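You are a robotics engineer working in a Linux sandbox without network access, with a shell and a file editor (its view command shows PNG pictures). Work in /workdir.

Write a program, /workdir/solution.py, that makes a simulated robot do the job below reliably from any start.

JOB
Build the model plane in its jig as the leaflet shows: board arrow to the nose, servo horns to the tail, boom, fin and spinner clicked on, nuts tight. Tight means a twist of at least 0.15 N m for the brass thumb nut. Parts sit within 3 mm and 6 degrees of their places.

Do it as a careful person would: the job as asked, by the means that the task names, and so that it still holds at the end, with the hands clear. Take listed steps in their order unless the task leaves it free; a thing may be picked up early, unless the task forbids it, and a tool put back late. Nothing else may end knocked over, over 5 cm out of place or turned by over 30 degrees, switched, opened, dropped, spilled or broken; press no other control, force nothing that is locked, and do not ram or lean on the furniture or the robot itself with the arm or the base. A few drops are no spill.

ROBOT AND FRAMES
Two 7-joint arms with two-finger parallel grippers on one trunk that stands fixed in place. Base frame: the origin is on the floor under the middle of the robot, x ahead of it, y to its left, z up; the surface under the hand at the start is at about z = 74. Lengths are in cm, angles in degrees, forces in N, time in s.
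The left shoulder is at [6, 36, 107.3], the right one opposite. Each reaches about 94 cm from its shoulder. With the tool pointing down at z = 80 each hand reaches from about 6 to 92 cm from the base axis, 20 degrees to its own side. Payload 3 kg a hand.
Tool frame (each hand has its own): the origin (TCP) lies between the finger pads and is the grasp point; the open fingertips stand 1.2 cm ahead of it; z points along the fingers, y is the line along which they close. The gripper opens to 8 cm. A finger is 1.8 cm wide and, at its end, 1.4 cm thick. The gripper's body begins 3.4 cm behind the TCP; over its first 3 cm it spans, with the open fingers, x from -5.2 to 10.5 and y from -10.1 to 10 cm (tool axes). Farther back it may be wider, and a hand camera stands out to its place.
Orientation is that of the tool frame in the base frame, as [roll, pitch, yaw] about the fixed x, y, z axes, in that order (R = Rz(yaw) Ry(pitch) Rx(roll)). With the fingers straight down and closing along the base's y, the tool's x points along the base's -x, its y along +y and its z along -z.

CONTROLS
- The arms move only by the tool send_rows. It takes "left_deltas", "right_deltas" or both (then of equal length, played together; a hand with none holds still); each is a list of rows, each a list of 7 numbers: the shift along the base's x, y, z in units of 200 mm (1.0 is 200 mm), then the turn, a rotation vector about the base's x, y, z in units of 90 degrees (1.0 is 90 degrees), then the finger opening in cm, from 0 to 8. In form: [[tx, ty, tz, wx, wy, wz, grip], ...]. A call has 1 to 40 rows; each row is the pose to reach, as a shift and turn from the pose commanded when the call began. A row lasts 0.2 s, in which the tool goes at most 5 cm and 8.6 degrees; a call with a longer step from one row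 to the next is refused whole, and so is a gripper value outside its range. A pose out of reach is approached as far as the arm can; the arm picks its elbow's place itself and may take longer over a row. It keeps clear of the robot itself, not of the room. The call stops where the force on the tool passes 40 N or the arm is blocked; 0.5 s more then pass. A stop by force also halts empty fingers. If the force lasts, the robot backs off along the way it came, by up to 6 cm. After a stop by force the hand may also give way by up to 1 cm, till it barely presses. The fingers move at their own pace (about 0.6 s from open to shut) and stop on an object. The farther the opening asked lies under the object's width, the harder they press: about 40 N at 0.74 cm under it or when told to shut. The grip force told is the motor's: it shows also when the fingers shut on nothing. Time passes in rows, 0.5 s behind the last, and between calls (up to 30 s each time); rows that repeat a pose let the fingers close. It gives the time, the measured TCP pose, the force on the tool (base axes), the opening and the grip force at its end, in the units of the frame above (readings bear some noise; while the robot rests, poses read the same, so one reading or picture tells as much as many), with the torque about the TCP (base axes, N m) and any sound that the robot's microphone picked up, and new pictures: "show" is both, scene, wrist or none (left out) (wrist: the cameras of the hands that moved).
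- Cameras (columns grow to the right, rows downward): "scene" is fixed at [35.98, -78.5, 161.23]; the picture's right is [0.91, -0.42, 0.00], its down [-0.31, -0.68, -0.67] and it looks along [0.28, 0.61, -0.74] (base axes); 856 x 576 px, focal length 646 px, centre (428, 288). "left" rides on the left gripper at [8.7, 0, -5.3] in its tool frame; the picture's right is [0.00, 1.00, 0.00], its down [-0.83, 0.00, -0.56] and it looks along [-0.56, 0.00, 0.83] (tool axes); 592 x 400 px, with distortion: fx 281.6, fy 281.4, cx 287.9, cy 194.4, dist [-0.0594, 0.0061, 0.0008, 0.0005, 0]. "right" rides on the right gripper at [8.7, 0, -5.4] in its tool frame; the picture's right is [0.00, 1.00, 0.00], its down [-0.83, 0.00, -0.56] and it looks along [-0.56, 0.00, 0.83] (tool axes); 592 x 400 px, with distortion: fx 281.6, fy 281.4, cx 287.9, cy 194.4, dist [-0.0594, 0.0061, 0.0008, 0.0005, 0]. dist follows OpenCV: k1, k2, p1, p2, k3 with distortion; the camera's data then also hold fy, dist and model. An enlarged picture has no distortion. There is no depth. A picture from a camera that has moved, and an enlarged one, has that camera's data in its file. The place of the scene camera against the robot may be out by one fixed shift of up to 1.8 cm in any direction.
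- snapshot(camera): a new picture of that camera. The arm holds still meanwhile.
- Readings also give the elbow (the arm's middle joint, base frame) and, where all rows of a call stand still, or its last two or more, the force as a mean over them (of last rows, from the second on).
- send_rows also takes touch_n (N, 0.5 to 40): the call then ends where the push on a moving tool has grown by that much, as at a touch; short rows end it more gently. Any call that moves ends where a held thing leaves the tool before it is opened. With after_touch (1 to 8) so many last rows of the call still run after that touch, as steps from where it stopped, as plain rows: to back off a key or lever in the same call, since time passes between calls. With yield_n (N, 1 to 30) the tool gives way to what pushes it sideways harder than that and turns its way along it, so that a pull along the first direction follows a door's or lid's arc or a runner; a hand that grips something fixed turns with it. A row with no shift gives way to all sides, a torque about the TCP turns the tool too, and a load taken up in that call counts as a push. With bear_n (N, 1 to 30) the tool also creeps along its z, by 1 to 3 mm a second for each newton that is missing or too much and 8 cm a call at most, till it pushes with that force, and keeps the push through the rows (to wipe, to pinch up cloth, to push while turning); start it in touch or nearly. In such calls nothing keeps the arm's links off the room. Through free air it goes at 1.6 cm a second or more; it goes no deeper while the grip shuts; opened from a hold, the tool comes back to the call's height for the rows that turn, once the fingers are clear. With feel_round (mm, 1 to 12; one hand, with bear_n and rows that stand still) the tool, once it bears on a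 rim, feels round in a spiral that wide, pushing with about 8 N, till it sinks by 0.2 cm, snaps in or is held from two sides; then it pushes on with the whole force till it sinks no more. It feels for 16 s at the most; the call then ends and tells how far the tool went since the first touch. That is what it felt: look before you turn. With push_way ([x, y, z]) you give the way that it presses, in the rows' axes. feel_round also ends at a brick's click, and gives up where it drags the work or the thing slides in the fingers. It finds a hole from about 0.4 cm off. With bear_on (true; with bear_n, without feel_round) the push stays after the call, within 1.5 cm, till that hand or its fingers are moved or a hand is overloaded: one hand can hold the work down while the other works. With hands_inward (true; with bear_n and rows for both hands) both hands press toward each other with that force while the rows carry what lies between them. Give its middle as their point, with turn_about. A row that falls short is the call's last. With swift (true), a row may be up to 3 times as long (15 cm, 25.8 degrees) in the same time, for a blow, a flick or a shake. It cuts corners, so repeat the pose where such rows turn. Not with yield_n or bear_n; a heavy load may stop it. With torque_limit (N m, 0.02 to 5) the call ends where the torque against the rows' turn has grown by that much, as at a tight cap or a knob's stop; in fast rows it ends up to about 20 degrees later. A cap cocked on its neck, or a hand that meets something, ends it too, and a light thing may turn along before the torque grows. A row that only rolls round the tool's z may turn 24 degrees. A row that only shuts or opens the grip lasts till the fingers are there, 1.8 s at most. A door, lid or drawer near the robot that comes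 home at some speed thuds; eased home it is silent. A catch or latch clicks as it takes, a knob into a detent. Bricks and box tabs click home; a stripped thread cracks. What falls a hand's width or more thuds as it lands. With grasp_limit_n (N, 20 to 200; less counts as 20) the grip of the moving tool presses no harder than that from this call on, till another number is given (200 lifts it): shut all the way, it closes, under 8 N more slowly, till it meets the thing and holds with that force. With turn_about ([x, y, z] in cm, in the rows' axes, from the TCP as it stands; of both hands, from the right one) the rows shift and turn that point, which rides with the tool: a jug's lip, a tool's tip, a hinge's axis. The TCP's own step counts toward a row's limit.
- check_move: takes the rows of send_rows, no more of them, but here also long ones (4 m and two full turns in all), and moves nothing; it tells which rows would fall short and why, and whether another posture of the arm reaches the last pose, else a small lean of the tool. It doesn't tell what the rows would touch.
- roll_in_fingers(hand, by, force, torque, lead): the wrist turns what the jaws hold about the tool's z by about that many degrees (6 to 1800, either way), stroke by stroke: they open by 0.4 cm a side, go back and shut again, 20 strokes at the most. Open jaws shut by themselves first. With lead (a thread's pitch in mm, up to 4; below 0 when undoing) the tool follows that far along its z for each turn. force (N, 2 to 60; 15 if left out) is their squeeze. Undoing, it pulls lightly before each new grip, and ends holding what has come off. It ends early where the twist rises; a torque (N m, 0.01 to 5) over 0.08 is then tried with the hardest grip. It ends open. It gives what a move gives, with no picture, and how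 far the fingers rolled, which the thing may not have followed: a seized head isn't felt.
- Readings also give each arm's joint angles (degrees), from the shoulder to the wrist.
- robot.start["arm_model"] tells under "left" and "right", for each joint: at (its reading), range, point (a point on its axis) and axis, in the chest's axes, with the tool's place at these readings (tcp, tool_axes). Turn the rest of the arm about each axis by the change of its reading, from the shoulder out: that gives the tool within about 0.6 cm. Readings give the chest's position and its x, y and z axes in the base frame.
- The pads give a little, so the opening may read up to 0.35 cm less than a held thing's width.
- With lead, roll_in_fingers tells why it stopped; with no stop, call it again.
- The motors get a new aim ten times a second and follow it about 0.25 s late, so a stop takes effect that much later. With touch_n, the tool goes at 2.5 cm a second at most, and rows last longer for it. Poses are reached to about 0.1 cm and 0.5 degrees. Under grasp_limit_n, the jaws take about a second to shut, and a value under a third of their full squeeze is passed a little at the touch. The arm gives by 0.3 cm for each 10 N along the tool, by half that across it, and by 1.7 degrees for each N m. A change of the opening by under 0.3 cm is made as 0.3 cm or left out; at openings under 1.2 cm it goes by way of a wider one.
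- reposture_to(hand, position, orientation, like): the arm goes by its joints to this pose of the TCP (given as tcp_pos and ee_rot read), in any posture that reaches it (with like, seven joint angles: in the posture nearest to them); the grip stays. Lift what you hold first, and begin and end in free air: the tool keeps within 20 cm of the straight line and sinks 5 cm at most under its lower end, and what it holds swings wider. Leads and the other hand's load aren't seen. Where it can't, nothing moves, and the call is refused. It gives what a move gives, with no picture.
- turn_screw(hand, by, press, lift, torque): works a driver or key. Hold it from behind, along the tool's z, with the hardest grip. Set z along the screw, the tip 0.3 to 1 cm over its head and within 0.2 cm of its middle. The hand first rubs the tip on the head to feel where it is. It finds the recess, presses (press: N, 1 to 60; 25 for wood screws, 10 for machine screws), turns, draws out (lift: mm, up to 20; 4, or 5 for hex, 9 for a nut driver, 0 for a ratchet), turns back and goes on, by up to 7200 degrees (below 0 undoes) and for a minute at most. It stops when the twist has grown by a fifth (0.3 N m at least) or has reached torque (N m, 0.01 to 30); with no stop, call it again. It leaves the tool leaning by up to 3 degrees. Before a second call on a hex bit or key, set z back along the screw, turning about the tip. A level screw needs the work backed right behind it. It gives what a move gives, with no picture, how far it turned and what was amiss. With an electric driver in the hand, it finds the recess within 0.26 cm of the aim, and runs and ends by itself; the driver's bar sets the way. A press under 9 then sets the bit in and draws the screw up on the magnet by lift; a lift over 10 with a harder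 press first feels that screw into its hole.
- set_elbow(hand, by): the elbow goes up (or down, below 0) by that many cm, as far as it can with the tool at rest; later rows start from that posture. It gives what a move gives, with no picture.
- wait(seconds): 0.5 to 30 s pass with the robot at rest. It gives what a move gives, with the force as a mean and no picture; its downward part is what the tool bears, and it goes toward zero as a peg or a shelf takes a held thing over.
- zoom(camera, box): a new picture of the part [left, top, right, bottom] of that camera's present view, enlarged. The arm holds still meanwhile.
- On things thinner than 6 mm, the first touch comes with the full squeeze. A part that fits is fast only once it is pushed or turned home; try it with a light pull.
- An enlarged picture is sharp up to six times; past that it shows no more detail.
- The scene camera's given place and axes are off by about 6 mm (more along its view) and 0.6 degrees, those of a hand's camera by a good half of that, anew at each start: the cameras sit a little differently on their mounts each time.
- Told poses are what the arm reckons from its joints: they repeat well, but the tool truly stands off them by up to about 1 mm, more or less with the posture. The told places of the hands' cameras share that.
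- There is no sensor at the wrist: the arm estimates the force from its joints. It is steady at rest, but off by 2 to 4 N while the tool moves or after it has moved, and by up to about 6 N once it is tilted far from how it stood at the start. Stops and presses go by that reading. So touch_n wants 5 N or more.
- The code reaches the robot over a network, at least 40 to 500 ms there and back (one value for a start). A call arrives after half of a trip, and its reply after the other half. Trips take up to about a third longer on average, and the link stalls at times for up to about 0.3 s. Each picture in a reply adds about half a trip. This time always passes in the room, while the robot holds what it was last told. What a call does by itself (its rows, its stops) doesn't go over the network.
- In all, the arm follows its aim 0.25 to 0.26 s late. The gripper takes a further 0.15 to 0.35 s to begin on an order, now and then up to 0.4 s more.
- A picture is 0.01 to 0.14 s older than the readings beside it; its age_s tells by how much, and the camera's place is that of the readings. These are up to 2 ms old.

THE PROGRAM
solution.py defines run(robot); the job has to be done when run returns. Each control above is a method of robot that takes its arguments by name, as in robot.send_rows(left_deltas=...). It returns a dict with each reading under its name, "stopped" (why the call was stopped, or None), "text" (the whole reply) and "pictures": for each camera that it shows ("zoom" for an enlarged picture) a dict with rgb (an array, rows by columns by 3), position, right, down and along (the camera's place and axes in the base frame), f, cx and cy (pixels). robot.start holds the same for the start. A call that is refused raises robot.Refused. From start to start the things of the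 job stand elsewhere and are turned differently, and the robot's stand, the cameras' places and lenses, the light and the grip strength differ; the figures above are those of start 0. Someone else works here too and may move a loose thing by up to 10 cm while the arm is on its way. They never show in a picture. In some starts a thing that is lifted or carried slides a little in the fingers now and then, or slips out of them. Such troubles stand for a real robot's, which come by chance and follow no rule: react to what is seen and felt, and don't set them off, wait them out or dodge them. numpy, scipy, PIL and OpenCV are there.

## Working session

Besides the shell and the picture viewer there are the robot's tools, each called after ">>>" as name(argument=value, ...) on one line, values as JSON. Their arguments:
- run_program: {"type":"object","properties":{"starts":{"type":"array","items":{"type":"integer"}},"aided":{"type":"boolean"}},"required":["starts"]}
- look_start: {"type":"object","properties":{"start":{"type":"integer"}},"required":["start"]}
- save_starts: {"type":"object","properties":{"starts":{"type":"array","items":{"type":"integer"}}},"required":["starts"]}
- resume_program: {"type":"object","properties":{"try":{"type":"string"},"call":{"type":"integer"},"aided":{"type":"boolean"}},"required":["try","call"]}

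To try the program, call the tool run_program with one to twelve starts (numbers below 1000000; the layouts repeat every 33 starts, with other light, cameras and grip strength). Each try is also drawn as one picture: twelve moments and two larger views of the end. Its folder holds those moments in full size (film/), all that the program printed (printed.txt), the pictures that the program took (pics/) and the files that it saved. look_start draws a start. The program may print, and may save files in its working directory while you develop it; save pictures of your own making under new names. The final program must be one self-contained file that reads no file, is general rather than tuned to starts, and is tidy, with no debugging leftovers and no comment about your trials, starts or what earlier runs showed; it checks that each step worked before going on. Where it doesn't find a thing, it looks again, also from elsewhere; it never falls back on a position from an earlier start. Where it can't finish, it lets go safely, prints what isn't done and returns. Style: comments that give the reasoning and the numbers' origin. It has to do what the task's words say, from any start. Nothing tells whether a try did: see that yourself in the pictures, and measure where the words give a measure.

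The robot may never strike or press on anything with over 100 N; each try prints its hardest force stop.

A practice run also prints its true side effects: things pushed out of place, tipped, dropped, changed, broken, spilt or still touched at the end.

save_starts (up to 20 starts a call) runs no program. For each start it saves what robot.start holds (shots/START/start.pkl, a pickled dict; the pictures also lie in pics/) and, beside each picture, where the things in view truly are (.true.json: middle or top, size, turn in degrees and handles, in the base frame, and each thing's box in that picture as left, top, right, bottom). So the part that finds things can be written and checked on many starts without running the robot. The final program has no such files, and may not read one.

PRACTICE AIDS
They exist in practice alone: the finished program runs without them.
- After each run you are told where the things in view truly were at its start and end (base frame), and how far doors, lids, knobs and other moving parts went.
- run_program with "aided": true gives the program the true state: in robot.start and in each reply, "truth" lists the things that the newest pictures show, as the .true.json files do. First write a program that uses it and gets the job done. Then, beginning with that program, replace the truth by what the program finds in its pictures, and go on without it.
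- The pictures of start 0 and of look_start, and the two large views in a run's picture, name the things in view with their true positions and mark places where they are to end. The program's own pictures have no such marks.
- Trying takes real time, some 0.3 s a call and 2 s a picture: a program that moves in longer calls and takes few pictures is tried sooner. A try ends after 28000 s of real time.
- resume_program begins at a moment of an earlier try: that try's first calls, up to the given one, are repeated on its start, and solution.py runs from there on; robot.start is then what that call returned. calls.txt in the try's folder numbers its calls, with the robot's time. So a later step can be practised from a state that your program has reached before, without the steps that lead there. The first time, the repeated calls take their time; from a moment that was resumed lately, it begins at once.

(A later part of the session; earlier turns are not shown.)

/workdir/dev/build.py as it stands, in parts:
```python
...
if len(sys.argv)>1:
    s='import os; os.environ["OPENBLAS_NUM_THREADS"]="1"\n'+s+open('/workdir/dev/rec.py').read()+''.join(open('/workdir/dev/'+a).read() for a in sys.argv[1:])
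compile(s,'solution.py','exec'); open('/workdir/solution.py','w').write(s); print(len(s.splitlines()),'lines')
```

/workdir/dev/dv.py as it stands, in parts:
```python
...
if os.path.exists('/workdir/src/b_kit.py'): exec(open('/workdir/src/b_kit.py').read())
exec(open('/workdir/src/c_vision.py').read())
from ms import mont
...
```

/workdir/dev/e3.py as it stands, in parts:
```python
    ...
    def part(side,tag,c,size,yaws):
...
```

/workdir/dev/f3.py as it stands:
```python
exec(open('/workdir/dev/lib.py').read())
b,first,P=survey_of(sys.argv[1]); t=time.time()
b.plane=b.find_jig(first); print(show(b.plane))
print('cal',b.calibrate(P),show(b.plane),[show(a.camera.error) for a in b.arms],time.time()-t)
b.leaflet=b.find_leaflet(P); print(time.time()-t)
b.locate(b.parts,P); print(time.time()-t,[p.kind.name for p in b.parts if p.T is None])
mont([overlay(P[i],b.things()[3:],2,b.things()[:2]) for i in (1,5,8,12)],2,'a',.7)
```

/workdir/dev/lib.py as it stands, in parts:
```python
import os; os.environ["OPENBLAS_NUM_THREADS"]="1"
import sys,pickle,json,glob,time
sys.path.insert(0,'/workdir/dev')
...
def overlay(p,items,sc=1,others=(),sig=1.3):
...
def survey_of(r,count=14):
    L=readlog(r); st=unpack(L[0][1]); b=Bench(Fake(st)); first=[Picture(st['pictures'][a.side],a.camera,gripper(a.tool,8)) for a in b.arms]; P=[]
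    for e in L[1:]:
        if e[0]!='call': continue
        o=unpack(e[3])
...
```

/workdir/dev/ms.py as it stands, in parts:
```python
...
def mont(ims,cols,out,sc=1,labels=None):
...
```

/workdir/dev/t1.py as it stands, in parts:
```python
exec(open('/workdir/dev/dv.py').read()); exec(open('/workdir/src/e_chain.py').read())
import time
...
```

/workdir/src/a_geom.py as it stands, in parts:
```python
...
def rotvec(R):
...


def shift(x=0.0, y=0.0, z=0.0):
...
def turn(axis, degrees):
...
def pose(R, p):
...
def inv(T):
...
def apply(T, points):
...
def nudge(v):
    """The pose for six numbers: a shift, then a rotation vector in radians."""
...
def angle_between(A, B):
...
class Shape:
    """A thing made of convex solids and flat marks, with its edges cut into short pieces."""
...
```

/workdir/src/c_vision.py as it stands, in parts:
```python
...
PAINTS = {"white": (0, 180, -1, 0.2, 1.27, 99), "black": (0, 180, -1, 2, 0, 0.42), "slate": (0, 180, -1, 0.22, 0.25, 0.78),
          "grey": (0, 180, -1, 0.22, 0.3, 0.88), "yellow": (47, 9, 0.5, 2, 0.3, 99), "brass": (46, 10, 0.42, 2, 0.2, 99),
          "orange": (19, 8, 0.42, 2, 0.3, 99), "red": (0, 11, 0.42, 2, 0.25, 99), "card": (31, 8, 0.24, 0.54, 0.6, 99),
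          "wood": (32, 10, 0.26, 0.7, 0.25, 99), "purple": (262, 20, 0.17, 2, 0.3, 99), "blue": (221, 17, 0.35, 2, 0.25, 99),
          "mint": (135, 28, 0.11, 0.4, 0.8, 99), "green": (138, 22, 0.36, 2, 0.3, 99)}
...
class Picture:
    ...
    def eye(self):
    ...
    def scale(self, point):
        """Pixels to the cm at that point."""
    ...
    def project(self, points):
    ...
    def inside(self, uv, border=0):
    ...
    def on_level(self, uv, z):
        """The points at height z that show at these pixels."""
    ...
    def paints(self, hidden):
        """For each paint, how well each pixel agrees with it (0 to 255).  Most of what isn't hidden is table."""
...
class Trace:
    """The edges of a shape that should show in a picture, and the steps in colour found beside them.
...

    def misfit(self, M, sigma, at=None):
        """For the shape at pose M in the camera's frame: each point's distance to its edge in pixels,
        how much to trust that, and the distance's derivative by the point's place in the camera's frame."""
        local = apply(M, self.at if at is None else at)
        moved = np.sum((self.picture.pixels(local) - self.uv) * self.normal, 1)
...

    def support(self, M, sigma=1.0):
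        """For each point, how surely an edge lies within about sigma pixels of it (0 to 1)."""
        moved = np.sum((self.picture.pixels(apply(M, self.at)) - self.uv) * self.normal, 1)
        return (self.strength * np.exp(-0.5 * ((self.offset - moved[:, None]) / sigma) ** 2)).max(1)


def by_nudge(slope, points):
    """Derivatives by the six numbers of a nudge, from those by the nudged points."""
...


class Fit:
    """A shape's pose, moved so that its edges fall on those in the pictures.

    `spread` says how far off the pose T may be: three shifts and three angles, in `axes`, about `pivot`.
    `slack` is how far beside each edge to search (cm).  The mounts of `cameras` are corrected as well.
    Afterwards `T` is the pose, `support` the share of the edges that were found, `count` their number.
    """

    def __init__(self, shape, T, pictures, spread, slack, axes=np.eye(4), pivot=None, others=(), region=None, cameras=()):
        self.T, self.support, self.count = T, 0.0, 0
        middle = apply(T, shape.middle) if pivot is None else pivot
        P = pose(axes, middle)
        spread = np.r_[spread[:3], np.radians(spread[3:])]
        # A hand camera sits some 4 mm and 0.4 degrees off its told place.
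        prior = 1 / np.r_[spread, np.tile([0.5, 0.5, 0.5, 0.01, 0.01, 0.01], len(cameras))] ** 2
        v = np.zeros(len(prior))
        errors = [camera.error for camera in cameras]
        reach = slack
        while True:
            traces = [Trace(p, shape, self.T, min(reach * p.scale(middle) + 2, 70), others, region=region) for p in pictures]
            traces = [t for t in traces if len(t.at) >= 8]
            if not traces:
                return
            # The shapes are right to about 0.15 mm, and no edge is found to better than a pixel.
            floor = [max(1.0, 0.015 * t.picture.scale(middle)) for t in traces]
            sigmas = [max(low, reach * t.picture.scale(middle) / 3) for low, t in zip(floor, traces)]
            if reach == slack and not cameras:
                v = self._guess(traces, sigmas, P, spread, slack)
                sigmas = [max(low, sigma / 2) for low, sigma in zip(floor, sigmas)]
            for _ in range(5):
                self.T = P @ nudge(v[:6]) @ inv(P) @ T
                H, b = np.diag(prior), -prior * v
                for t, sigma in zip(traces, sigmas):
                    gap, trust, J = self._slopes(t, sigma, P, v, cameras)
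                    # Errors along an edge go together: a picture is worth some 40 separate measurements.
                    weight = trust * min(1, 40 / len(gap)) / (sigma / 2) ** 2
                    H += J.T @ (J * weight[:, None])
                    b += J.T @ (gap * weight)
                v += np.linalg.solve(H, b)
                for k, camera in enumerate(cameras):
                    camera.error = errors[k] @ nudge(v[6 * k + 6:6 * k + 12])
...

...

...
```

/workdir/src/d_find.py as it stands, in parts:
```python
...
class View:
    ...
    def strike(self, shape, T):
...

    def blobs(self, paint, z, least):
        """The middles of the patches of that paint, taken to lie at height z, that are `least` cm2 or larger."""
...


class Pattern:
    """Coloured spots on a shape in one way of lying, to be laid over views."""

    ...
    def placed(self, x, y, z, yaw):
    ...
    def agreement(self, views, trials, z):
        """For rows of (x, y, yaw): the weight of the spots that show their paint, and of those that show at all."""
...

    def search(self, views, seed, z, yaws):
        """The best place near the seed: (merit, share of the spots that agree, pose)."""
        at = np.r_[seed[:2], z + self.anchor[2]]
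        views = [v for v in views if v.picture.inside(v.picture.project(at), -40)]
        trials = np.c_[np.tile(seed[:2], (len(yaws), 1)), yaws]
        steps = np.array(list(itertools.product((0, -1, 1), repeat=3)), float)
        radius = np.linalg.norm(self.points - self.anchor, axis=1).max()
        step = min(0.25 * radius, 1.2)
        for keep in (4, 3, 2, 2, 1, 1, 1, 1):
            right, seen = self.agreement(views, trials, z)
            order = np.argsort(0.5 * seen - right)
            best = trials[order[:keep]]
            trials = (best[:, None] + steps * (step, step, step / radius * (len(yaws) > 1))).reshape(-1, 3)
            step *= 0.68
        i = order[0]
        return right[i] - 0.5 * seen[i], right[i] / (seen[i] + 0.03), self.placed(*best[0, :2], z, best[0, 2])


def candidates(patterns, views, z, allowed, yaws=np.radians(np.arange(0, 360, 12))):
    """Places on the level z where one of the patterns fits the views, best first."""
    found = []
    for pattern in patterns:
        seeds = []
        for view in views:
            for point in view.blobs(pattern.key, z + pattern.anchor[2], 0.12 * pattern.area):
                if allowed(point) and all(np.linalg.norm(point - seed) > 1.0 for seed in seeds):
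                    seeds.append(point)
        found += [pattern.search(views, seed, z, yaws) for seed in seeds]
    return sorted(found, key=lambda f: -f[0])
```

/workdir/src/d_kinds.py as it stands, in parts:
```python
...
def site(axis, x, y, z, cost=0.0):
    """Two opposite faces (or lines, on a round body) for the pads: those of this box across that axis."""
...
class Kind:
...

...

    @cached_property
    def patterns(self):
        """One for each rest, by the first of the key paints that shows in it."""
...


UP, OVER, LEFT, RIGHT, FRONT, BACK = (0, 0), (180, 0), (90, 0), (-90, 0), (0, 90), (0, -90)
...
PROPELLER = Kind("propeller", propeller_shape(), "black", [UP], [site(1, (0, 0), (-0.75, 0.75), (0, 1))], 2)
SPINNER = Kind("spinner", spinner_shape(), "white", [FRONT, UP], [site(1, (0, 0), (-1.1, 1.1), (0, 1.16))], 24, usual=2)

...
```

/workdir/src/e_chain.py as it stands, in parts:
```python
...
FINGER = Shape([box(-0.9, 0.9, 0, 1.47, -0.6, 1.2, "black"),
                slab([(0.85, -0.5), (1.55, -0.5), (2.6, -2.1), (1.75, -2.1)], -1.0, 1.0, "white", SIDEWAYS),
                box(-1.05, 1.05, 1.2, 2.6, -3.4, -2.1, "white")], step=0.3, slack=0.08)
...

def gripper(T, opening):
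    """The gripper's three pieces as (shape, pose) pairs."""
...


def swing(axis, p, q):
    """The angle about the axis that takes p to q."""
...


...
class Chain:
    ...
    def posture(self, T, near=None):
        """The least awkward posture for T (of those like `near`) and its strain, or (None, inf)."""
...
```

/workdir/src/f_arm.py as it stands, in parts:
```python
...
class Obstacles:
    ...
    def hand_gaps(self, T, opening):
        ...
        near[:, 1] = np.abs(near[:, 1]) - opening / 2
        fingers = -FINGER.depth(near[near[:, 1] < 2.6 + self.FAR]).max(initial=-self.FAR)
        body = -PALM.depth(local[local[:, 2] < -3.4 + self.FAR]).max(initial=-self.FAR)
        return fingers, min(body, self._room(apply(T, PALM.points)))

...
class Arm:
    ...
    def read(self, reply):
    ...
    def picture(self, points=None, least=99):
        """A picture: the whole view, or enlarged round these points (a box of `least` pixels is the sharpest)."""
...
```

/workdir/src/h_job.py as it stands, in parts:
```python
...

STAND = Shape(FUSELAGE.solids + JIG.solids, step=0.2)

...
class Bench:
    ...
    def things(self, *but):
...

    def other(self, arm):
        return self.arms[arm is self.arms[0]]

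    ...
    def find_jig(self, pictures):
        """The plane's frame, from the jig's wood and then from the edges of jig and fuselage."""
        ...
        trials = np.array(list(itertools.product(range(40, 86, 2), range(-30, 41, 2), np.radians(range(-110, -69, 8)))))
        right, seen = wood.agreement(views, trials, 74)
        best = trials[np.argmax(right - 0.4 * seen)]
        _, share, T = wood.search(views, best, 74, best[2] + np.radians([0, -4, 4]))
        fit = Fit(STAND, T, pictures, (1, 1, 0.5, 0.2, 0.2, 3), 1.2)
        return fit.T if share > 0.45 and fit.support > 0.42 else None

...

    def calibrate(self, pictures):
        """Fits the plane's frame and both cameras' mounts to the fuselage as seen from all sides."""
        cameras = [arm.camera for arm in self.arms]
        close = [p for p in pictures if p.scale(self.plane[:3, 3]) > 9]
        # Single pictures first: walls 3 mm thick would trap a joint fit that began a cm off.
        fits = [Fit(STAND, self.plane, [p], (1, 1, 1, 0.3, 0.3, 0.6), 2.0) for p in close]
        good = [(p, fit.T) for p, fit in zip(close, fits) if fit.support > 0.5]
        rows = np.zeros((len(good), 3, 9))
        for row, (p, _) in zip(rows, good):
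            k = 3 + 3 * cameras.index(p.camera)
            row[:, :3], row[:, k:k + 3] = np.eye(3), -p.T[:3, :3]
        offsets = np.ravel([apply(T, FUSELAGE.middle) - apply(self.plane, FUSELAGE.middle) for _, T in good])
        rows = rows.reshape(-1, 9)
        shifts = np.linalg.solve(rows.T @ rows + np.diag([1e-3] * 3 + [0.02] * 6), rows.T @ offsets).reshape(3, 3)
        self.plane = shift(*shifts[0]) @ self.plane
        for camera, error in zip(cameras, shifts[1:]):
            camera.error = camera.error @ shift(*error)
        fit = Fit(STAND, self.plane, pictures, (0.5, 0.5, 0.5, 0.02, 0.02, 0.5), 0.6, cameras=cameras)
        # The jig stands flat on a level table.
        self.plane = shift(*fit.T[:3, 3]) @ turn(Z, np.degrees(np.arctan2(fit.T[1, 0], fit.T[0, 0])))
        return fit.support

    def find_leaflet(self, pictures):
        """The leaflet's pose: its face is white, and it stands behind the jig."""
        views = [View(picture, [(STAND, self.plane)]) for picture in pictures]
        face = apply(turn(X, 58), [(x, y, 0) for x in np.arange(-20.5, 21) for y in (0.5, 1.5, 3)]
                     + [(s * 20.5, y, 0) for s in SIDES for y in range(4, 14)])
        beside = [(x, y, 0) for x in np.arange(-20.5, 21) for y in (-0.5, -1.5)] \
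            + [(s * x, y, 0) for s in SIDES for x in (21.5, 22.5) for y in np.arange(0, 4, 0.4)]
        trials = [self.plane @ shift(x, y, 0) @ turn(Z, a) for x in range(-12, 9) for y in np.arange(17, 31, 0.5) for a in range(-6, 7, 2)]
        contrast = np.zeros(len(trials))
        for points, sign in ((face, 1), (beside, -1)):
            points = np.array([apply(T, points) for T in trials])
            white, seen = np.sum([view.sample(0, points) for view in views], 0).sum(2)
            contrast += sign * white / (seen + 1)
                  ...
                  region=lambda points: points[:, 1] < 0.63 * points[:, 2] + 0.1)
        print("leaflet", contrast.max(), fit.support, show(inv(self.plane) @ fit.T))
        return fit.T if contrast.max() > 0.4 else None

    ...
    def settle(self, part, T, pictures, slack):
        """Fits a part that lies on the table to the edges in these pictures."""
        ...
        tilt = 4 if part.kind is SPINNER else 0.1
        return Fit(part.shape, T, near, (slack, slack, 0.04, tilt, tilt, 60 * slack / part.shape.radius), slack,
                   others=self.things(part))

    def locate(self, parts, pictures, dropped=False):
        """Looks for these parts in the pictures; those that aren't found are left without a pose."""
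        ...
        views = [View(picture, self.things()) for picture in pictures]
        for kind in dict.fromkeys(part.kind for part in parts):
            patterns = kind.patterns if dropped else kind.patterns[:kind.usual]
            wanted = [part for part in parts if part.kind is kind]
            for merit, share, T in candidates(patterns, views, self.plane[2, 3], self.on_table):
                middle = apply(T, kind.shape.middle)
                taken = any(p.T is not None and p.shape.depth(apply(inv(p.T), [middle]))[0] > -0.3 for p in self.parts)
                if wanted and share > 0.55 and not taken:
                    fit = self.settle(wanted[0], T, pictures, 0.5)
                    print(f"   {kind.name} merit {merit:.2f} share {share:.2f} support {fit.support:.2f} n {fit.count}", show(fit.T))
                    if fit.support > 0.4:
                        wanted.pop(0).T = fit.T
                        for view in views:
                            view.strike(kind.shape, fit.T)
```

```bash
cd /workdir; python - <<'E'
import re
s=open('src/e_chain.py').read()
a=s.index('def gripper('); b=s.index('def swing(')
s=s[:a]+'''def fingers(T, opening):
    """The two fingers as (shape, pose) pairs; nothing else of the gripper shows in its camera."""
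    return [(FINGER, T @ turn(Z, angle) @ shift(0, opening / 2, 0)) for angle in (0, 180)]


'''+s[b:]
open('src/e_chain.py','w').write(s)
for f in ('src/f_arm.py','dev/lib.py','dev/s1.py','dev/f1.py','dev/f2.py'):
    s=open(f).read(); s=s.replace('gripper(','fingers('); 
    if f=='src/f_arm.py': s=s.replace("fingers = -FINGER","tips = -FINGER").replace("return fingers, min(","return tips, min(")
    open(f,'w').write(s)
s=open('src/d_find.py').read()
a=s.index("    def search(self"); 
s=s[:a]+'''    def search(self, views, seed, z, yaws):
        """The best places near the seed, each turned another way: (merit, share of the spots that agree, pose)."""
        at = np.r_[seed[:2], z + self.anchor[2]]
        views = [v for v in views if v.picture.inside(v.picture.project(at), -40)]
        trials = np.c_[np.tile(seed[:2], (len(yaws), 1)), yaws]
        right, seen = self.agreement(views, trials, z)
        merit = right - 0.5 * seen
        peaks = np.flatnonzero((merit >= np.roll(merit, 1)) & (merit >= np.roll(merit, -1)) & (right > 0.3 * seen))
        steps = np.array(list(itertools.product((0, -1, 1), repeat=3)), float)
        radius = np.linalg.norm(self.points - self.anchor, axis=1).max()
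        found = []
        for best in trials[peaks[np.argsort(-merit[peaks])[:3]]]:
            for step in min(0.25 * radius, 1.2) * np.array([1, 1, 0.7, 0.5, 0.3, 0.2, 0.1]):
                near = best + steps * (step, step, step / radius)
                right, seen = self.agreement(views, near, z)
                i = np.argmax(right - 0.5 * seen)
                best = near[i]
            found.append((right[i] - 0.5 * seen[i], right[i] / (seen[i] + 0.03), self.placed(*best[:2], z, best[2])))
        return found


def candidates(patterns, views, z, allowed):
    """Places on the level z where one of the patterns fits the views, best first."""
    found = []
    for pattern in patterns:
        seeds = []
        blobs = [blob for view in views for blob in view.blobs(pattern.key, z + pattern.anchor[2], pattern.area)]
        for _, point in sorted(blobs, key=lambda blob: blob[0]):
            if allowed(point) and all(np.linalg.norm(point - seed) > 0.5 + 0.2 * pattern.shape.radius for seed in seeds):
                seeds.append(point)
        for seed in seeds[:12]:
            found += pattern.search(views, seed, z, np.radians(np.arange(0, 360, 10)))
    return sorted(found, key=lambda f: -f[0])
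'''
a=s.index("    def blobs("); b=s.index("class Pattern")
s=s[:a]+'''    def blobs(self, paint, z, area):
        """The patches of that paint, taken to lie at height z: how unlike the area (cm2) each is, and its middle."""
        mask = (self.paints[list(PAINTS).index(paint)] > 127) & ~self.hidden
        _, _, stats, centres = cv2.connectedComponentsWithStats(mask.astype(np.uint8))
        points = self.picture.on_level(centres[1:], z)
        depth = np.maximum(apply(inv(self.picture.T), points)[:, 2], 1)
        unlike = np.abs(np.log(stats[1:, cv2.CC_STAT_AREA] * (depth / self.picture.f) ** 2 / area))
        return [blob for blob in zip(unlike, points) if blob[0] < 2.3]


'''+s[b:]
open('src/d_find.py','w').write(s)
s=open('src/h_job.py').read()
s=s.replace('''        _, share, T = wood.search(views, best, 74, best[2] + np.radians([0, -4, 4]))
''','''        _, share, T = max(wood.search(views, best, 74, best[2:]), default=(0, 0, np.eye(4)))
''')
a=s.index("        for kind in dict.fromkeys")
s=s[:a]+'''        for kind in dict.fromkeys(part.kind for part in parts):
            found = candidates(kind.patterns if dropped else kind.patterns[:kind.usual], views, self.plane[2, 3], self.on_table)
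            found = [(merit, share, T, apply(T, kind.shape.middle)) for merit, share, T in found if share > 0.55]
            wanted = [part for part in parts if part.kind is kind]
            while wanted and found:
                # Colours tell the place; which way the part lies there, its edges tell better.
                most, _, _, middle = found[0]
                here = [np.linalg.norm(f[3] - middle) < max(0.5 * kind.shape.radius, 1.0) for f in found]
                rivals = []
                for merit, share, T, _ in itertools.compress(found, here):
                    if merit > 0.6 * most and len(rivals) < 6 and not any(kind.same(T, other, 0.5, 8) for _, other in rivals):
                        rivals.append((share, T))
                found = [f for f, taken in zip(found, here) if not taken]
                fits = [(self.settle(wanted[0], T, pictures, 0.6), share) for share, T in rivals]
                fit, share = max(fits, key=lambda f: f[0].support + 0.7 * f[1])
                self.log(f"{kind.name:18s} merit {most:.2f}", " ".join(f"{s:.2f}/{f.support:.2f}" for f, s in fits), show(fit.T))
                if fit.support > 0.4:
                    wanted.pop(0).T = fit.T
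                    for view in views:
                        view.strike(kind.shape, fit.T)
'''
s=s.replace('''        print("leaflet", contrast''','''        self.log("leaflet", contrast''')
s=s.replace('''    def other(self, arm):''','''    def log(self, *words):
        print(*words)

    def other(self, arm):''')
open('src/h_job.py','w').write(s)
s=open('src/d_kinds.py').read()
s=s.replace('''    @cached_property
    def patterns''','''    def same(self, A, B, cm, degrees):
        """Whether two poses of it agree that well."""
        slant = np.degrees(np.arccos(np.clip(A[:3, 2] @ B[:3, 2], -1, 1)))
        return np.linalg.norm(apply(A, self.shape.middle) - apply(B, self.shape.middle)) < cm \\
            and (slant if self.round else min(angle_between(A @ S, B) for S in self.alike)) < degrees

    @cached_property
    def patterns''')
open('src/d_kinds.py','w').write(s)
s=open('dev/lib.py').read()
s=s.replace("import sys,","import warnings; warnings.filterwarnings('ignore',message='Gimbal')\nimport sys,")
open('dev/lib.py','w').write(s)
open('dev/rec.py','a').write('''
import warnings; warnings.filterwarnings('ignore',message='Gimbal')
def show(T): return np.r_[T[:3,3],Rotation.from_matrix(T[:3,:3]).as_euler('xyz',degrees=True)]
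''')
E
python dev/f3.py 016_start6 2>&1 | cut -c1-170 | head -50
```

```text
[ 61.92   1.56  73.93  -0.13  -0.06 -89.61]
cal 0.6895280979169499 [ 61.88   1.43  74.25   0.     0.   -89.96] [array([-0.13,  0.19, -0.18,  0.02, -0.14,  0.02]), array([-0.21,  0.09, -0.44,  0.2 ,  0.04,  0.17])] 
leaflet 0.3947290703654289 0.9164093448965952 [-2.09 24.21  0.44  0.25 -0.07 -0.35]
3.3579721450805664
red-tipped wing    merit 1.73 0.90/0.81 [  68.46  -12.78   74.19   -0.05   -0.02 -109.23]
green-tipped wing  merit 0.40 0.72/0.85 [ 38.86 -26.95  74.14  -0.05   0.05 -45.53]
tailplane          merit 0.80 0.79/0.84 [55.33 44.29 74.09  0.06  0.04 -1.48]
fin                merit 0.38 0.63/0.80 0.59/0.49 0.59/0.48 [  57.28  -38.97   75.21   96.51   -0.02 -107.42]
boom               merit 1.37 0.95/0.85 0.90/0.57 0.90/0.59 0.89/0.85 0.85/0.59 0.85/0.62 [ 79.09  20.19  75.19  89.96  -0.1  -87.79]
bridge             merit 2.53 0.92/0.74 [74.58  9.5  74.15  0.12 -0.04 39.62]
battery            merit 0.85 0.89/0.88 [ 69.79  36.63  74.18  -0.01  -0.01 112.05]
propeller          merit 0.53 0.77/0.80 [92.59 40.5  74.14  0.05 -0.06 75.64]
motor              merit 0.72 0.71/0.72 0.68/0.72 [ 59.76 -19.92  74.22   0.04   0.05  10.5 ]
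board              merit 1.07 0.73/0.76 [ 72.89 -26.2   74.25   0.1   -0.04  40.54]
receiver           merit 0.93 0.96/0.70 0.94/0.70 0.85/0.47 0.85/0.43 [  68.78   45.42   74.13   -0.      0.04 -103.8 ]
thumb nut          merit 1.56 0.91/0.80 [ 73.64  -2.06  74.2   -0.03   0.   172.62]
thumb nut          merit 0.81 0.92/0.69 [ 45.77 -15.41  74.25   0.     0.   -56.63]
spacer             merit 1.42 0.93/0.79 [82.38  9.81 74.24 -0.01 -0.03 65.59]
spacer             merit 0.60 0.92/0.80 [ 48.67  44.38  74.21   0.     0.01 -62.18]
spacer             merit 0.51 0.94/0.79 [  49.41   48.77   74.2    -0.01    0.01 -165.19]
spacer             merit 0.48 0.92/0.77 [39.5  22.67 74.23  0.   -0.01 37.02]
servo              merit 0.47 0.80/0.67 [  62.38   46.96   74.17   -0.04    0.01 -136.03]
servo              merit 0.25 0.74/0.62 [ 31.87  35.73  74.25  -0.02  -0.03 120.3 ]
spinner            merit 0.94 0.74/0.78 0.71/0.56 [ 50.5   -4.21  75.49 176.56  81.73  -5.32]
13.303861618041992 []
```

```bash
cd /workdir; python - <<'E'
s=open('src/c_vision.py').read()
a=s.index("def by_nudge(")
s=s[:a]+'''class Fit:
    """A shape's pose, moved so that its edges fall on those in the pictures.

    `spread` says how far off the pose T may be: three shifts and three angles, in `axes`, about `pivot`.
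    `slack` is how far beside each edge to search (cm).  Afterwards `T` is the pose, `moved` the nudge that led
    to it, `covariance` that nudge's, and `support` the share of the `count` edge points that were found.
    """

    def __init__(self, shape, T, pictures, spread, slack, axes=np.eye(4), pivot=None, others=(), region=None):
        middle = apply(T, shape.middle) if pivot is None else pivot
        spread = np.r_[spread[:3], np.radians(spread[3:])]
        self.T, self.frame, self.moved, self.covariance = T, pose(axes, middle), np.zeros(6), np.diag(spread ** 2)
        self.support, self.count = 0.0, 0
        reach = slack
        while True:
            traces = [Trace(p, shape, self.T, min(reach * p.scale(middle) + 2, 70), others, region=region) for p in pictures]
            traces = [t for t in traces if len(t.at) >= 8]
            if not traces:
                return
            # The shapes are right to about 0.15 mm, and no edge is found to better than a pixel.
            floor = [max(1.0, 0.015 * t.picture.scale(middle)) for t in traces]
            sigmas = [max(low, reach * t.picture.scale(middle) / 3) for low, t in zip(floor, traces)]
            if reach == slack:
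                self.moved = self._guess(traces, sigmas, spread, slack)
                sigmas = [max(low, sigma / 2) for low, sigma in zip(floor, sigmas)]
            for _ in range(5):
                self.T = self.frame @ nudge(self.moved) @ inv(self.frame) @ T
                H, b = np.diag(spread ** -2), -self.moved / spread ** 2
                for t, sigma in zip(traces, sigmas):
                    gap, trust, J = self._slopes(t, sigma)
                    # Errors along an edge go together: a picture is worth some 40 separate measurements.
                    weight = trust * min(1, 40 / len(gap)) / (sigma / 2) ** 2
                    H += J.T @ (J * weight[:, None])
                    b += J.T @ (gap * weight)
                self.moved += np.linalg.solve(H, b)
            self.T = self.frame @ nudge(self.moved) @ inv(self.frame) @ T
            if reach < slack and sigmas == floor:
                break
            reach /= 2.5
        found = np.concatenate([t.support(inv(t.picture.T) @ self.T, 1.3 * sigma) for t, sigma in zip(traces, sigmas)])
        self.support, self.count, self.covariance = found.mean(), len(found), np.linalg.inv(H)

    def _slopes(self, trace, sigma):
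        to_camera = inv(trace.picture.T)
        gap, trust, slope = trace.misfit(to_camera @ self.T, sigma)
        slope = slope @ (to_camera @ self.frame)[:3, :3]
        return gap, trust, np.c_[slope, np.cross(apply(inv(self.frame) @ self.T, trace.at) - self.moved[:3], slope)]

    def _guess(self, traces, sigmas, spread, slack):
        """The best of many trial nudges, lest an edge be drawn to its neighbour."""
        lever = np.linalg.norm(apply(inv(self.frame) @ self.T, traces[0].at), axis=1).mean()
        size = np.minimum(spread, slack / 2 / np.array([1, 1, 1, lever, lever, lever]))
        draws = size * np.random.default_rng(0).normal(size=(600, 6)) * np.linspace(0, 1.2, 600)[:, None] ** 0.5
        score = -0.5 * np.sum((draws / spread) ** 2, 1)
        for t, sigma in zip(traces, sigmas):
            few = slice(None, None, len(t.at) // 150 + 1)
            moved = draws @ self._slopes(t, sigma)[2][few].T
            near = t.strength[few] * np.exp(-2 * ((t.offset[few] - moved[..., None]) / sigma) ** 2)
            score += near.max(2).mean(1) * min(len(t.at), 100)
        return draws[score.argmax()]
'''
s=s.replace("def misfit(self, M, sigma, at=None):","def misfit(self, M, sigma):").replace("apply(M, self.at if at is None else at)","apply(M, self.at)")
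open('src/c_vision.py','w').write(s)
s=open('src/h_job.py').read()
a=s.index("    def calibrate("); b=s.index("    def find_leaflet")
s=s[:a]+'''    def calibrate(self, pictures):
        """Finds the plane's frame and both cameras' true mounts from the fuselage as each picture shows it."""
        cameras = [arm.camera for arm in self.arms]
        for slack in (2.0, 0.5, 0.3):
            # The task gives the mounts' scatter, and that the table is level and at z = 74.
            spread = np.r_[9, 9, 0.1, 1e-5, 1e-5, 1, np.tile([0.4, 0.4, 0.6, 0.007, 0.007, 0.007], 2)]
            so_far = np.r_[0, 0, self.plane[2, 3] - TABLE, 0, 0, 0,
                           np.ravel([(camera.error[:3, 3], rotvec(camera.error)) for camera in cameras])]
            sightings = []
            for picture in pictures:
                fit = Fit(STAND, self.plane, [picture], (1, 1, 1, 1, 1, 1), slack, pivot=self.plane[:3, 3])
                if fit.support > 0.5 and fit.count > 150:
                    # A camera that truly sits elsewhere shows the fuselage moved the other way.
                    M = inv(fit.frame) @ picture.T
                    by_mount = np.block([[M[:3, :3], np.cross(M[:3, 3], M[:3, :3], axis=0)], [np.zeros((3, 3)), M[:3, :3]]])
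                    J = np.hstack([np.eye(6)] + [-by_mount * (picture.camera is camera) for camera in cameras])
                    # The arm's own reckoning is off by some 0.6 mm and 0.08 degrees, differently in each posture.
                    wobble = by_mount @ np.diag([0.06] * 3 + [0.0014] * 3)
                    sightings.append((J, fit.moved, np.linalg.inv(fit.covariance + wobble @ wobble.T)))
            step = np.zeros(18)
            for k in range(4):
                H, b = np.diag(spread ** -2), -so_far / spread ** 2
                for J, moved, weight in sightings:
                    rest = moved - J @ step
                    weight = weight / (1 + rest @ weight @ rest / 12) if k else weight
                    H, b = H + J.T @ weight @ J, b + J.T @ weight @ moved
                step = np.linalg.solve(H, b)
            self.plane = shift(*step[:3]) @ self.plane @ turn(Z, np.degrees(step[5]))
            for camera, error in zip(cameras, step[6:].reshape(2, 6)):
                camera.error = camera.error @ nudge(error)
        self.log("cal", len(sightings), show(self.plane), [show(c.error) for c in cameras], "rest", np.std([(m - J @ step)[:3] for J, m, _ in sightings], 0))
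        return all(sum(J[:, k:k + 6].any() for J, _, _ in sightings) >= 3 for k in (6, 12))

'''+s[b:]
s=s.replace('''STAND = Shape(''','''TABLE = 74.0
STAND = Shape(''')
s=s.replace("trials, 74)","trials, TABLE)").replace("best, 74,","best, TABLE,")
s=s.replace('''        fit = Fit(STAND, T, pictures, (1, 1, 0.5, 0.2, 0.2, 3), 1.2)
        return fit.T if share''','''        fit = Fit(STAND, T, pictures, (1, 1, 0.3, 1e-3, 1e-3, 3), 1.2)
        return fit.T if share''')
s=s.replace("return fit.T if contrast.max() > 0.4 else None","return fit.T if contrast.max() > 0.15 and fit.support > 0.6 else None")
s=s.replace('''        return Fit(part.shape, T, near, (slack, slack, 0.04, tilt, tilt, 60 * slack / part.shape.radius), slack,
                   others=self.things(part))
''','''        fit = Fit(part.shape, T, near, (slack, slack, 0.05, tilt, tilt, 60 * slack / part.shape.radius), slack,
                  others=self.things(part))
        fit.T = part.kind.levelled(fit.T)
        return fit
''')
open('src/h_job.py','w').write(s)
s=open('src/d_kinds.py').read()
s=s.replace('''[FRONT, UP], [site(1, (0, 0), (-1.1, 1.1), (0, 1.16))], 24, usual=2)''','''[(0, 97), UP], [site(1, (0, 0), (-1.1, 1.1), (0, 1.16))], 24, usual=2)''')
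s=s.replace('''    @cached_property
    def patterns''','''    def levelled(self, T):
        """The same pose, but of a round part on its side with its y axis level."""
        if self.round and abs(T[2, 2]) < 0.7:
            return T @ turn(Z, np.degrees(np.arctan2(-T[2, 1], -T[2, 0])))
        return T

    @cached_property
    def patterns''')
open('src/d_kinds.py','w').write(s)
E
cat > dev/f3.py <<'E'
exec(open('/workdir/dev/lib.py').read())
b,first,P=survey_of(sys.argv[1]); t=time.time()
b.plane=b.find_jig(first); print(show(b.plane))
print(b.calibrate(P),time.time()-t)
b.leaflet=b.find_leaflet(P); print(time.time()-t)
b.locate(b.parts,P); print(time.time()-t,[p.kind.name for p in b.parts if p.T is None])
mont([overlay(P[i],b.things()[3:],2,b.things()[:2]) for i in (1,5,8,12)],2,'a',.7)
E
python dev/f3.py 016_start6 2>&1 | cut -c1-250 | sed -n '1,9p;25,27p'
```

```text
[ 61.93   1.57  73.95  -0.    -0.   -89.58]
cal 14 [ 61.9    1.43  74.08  -0.    -0.   -89.96] [array([-0.19,  0.09, -0.05, -0.05, -0.06,  0.03]), array([-0.22,  0.03, -0.3 ,  0.19,  0.05,  0.19])] rest [0.03 0.07 0.07]
True 1.7171039581298828
leaflet 0.39396144077181816 0.8938784585251371 [-2.16 24.28  0.39  0.12 -0.22 -0.44]
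3.6808664798736572
red-tipped wing    merit 1.71 0.89/0.81 [  68.45  -12.78   74.04   -0.06   -0.01 -109.25]
green-tipped wing  merit 0.38 0.71/0.85 [ 38.85 -26.95  74.03  -0.     0.03 -45.6 ]
tailplane          merit 0.81 0.79/0.84 [55.33 44.32 73.9   0.04  0.06 -1.62]
fin                merit 0.39 0.63/0.81 0.60/0.48 [  57.27  -38.98   75.02   96.43   -0.01 -107.24]
spinner            merit 1.06 0.78/0.77 0.73/0.56 [ 50.52  -4.22  75.36 180.    81.37  -1.92]
12.03459882736206 []
```

```bash
cd /workdir; ls; wc -l src/*.py dev/*.py; ls runs | tail -5
```

```text
dev
pics
runs
shots
solution.py
src
start0
view
   222 src/a_geom.py
   163 src/b_kit.py
   249 src/c_vision.py
   108 src/d_find.py
    82 src/d_kinds.py
   119 src/e_chain.py
   135 src/f_arm.py
   204 src/h_job.py
    31 dev/base0.py
     5 dev/build.py
    84 dev/dv.py
    10 dev/e1.py
    32 dev/e2.py
    73 dev/e3.py
     4 dev/e4.py
    55 dev/e5.py
    26 dev/e6.py
    27 dev/e7.py
    14 dev/f1.py
    14 dev/f2.py
     7 dev/f3.py
    21 dev/kin0.py
    44 dev/lib.py
     9 dev/m1.py
    21 dev/m2.py
    21 dev/m3.py
    34 dev/m4.py
    16 dev/m5.py
    21 dev/m6.py
     7 dev/m7.py
    71 dev/m8.py
     8 dev/m9.py
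    12 dev/mont.py
    13 dev/ms.py
     8 dev/q1.py
    24 dev/r1.py
     7 dev/r2.py
    36 dev/r3.py
    37 dev/rec.py
     6 dev/s1.py
     8 dev/t1.py
  2088 total
015_start6
015_start7
015_start8
015_start9
016_start6
```

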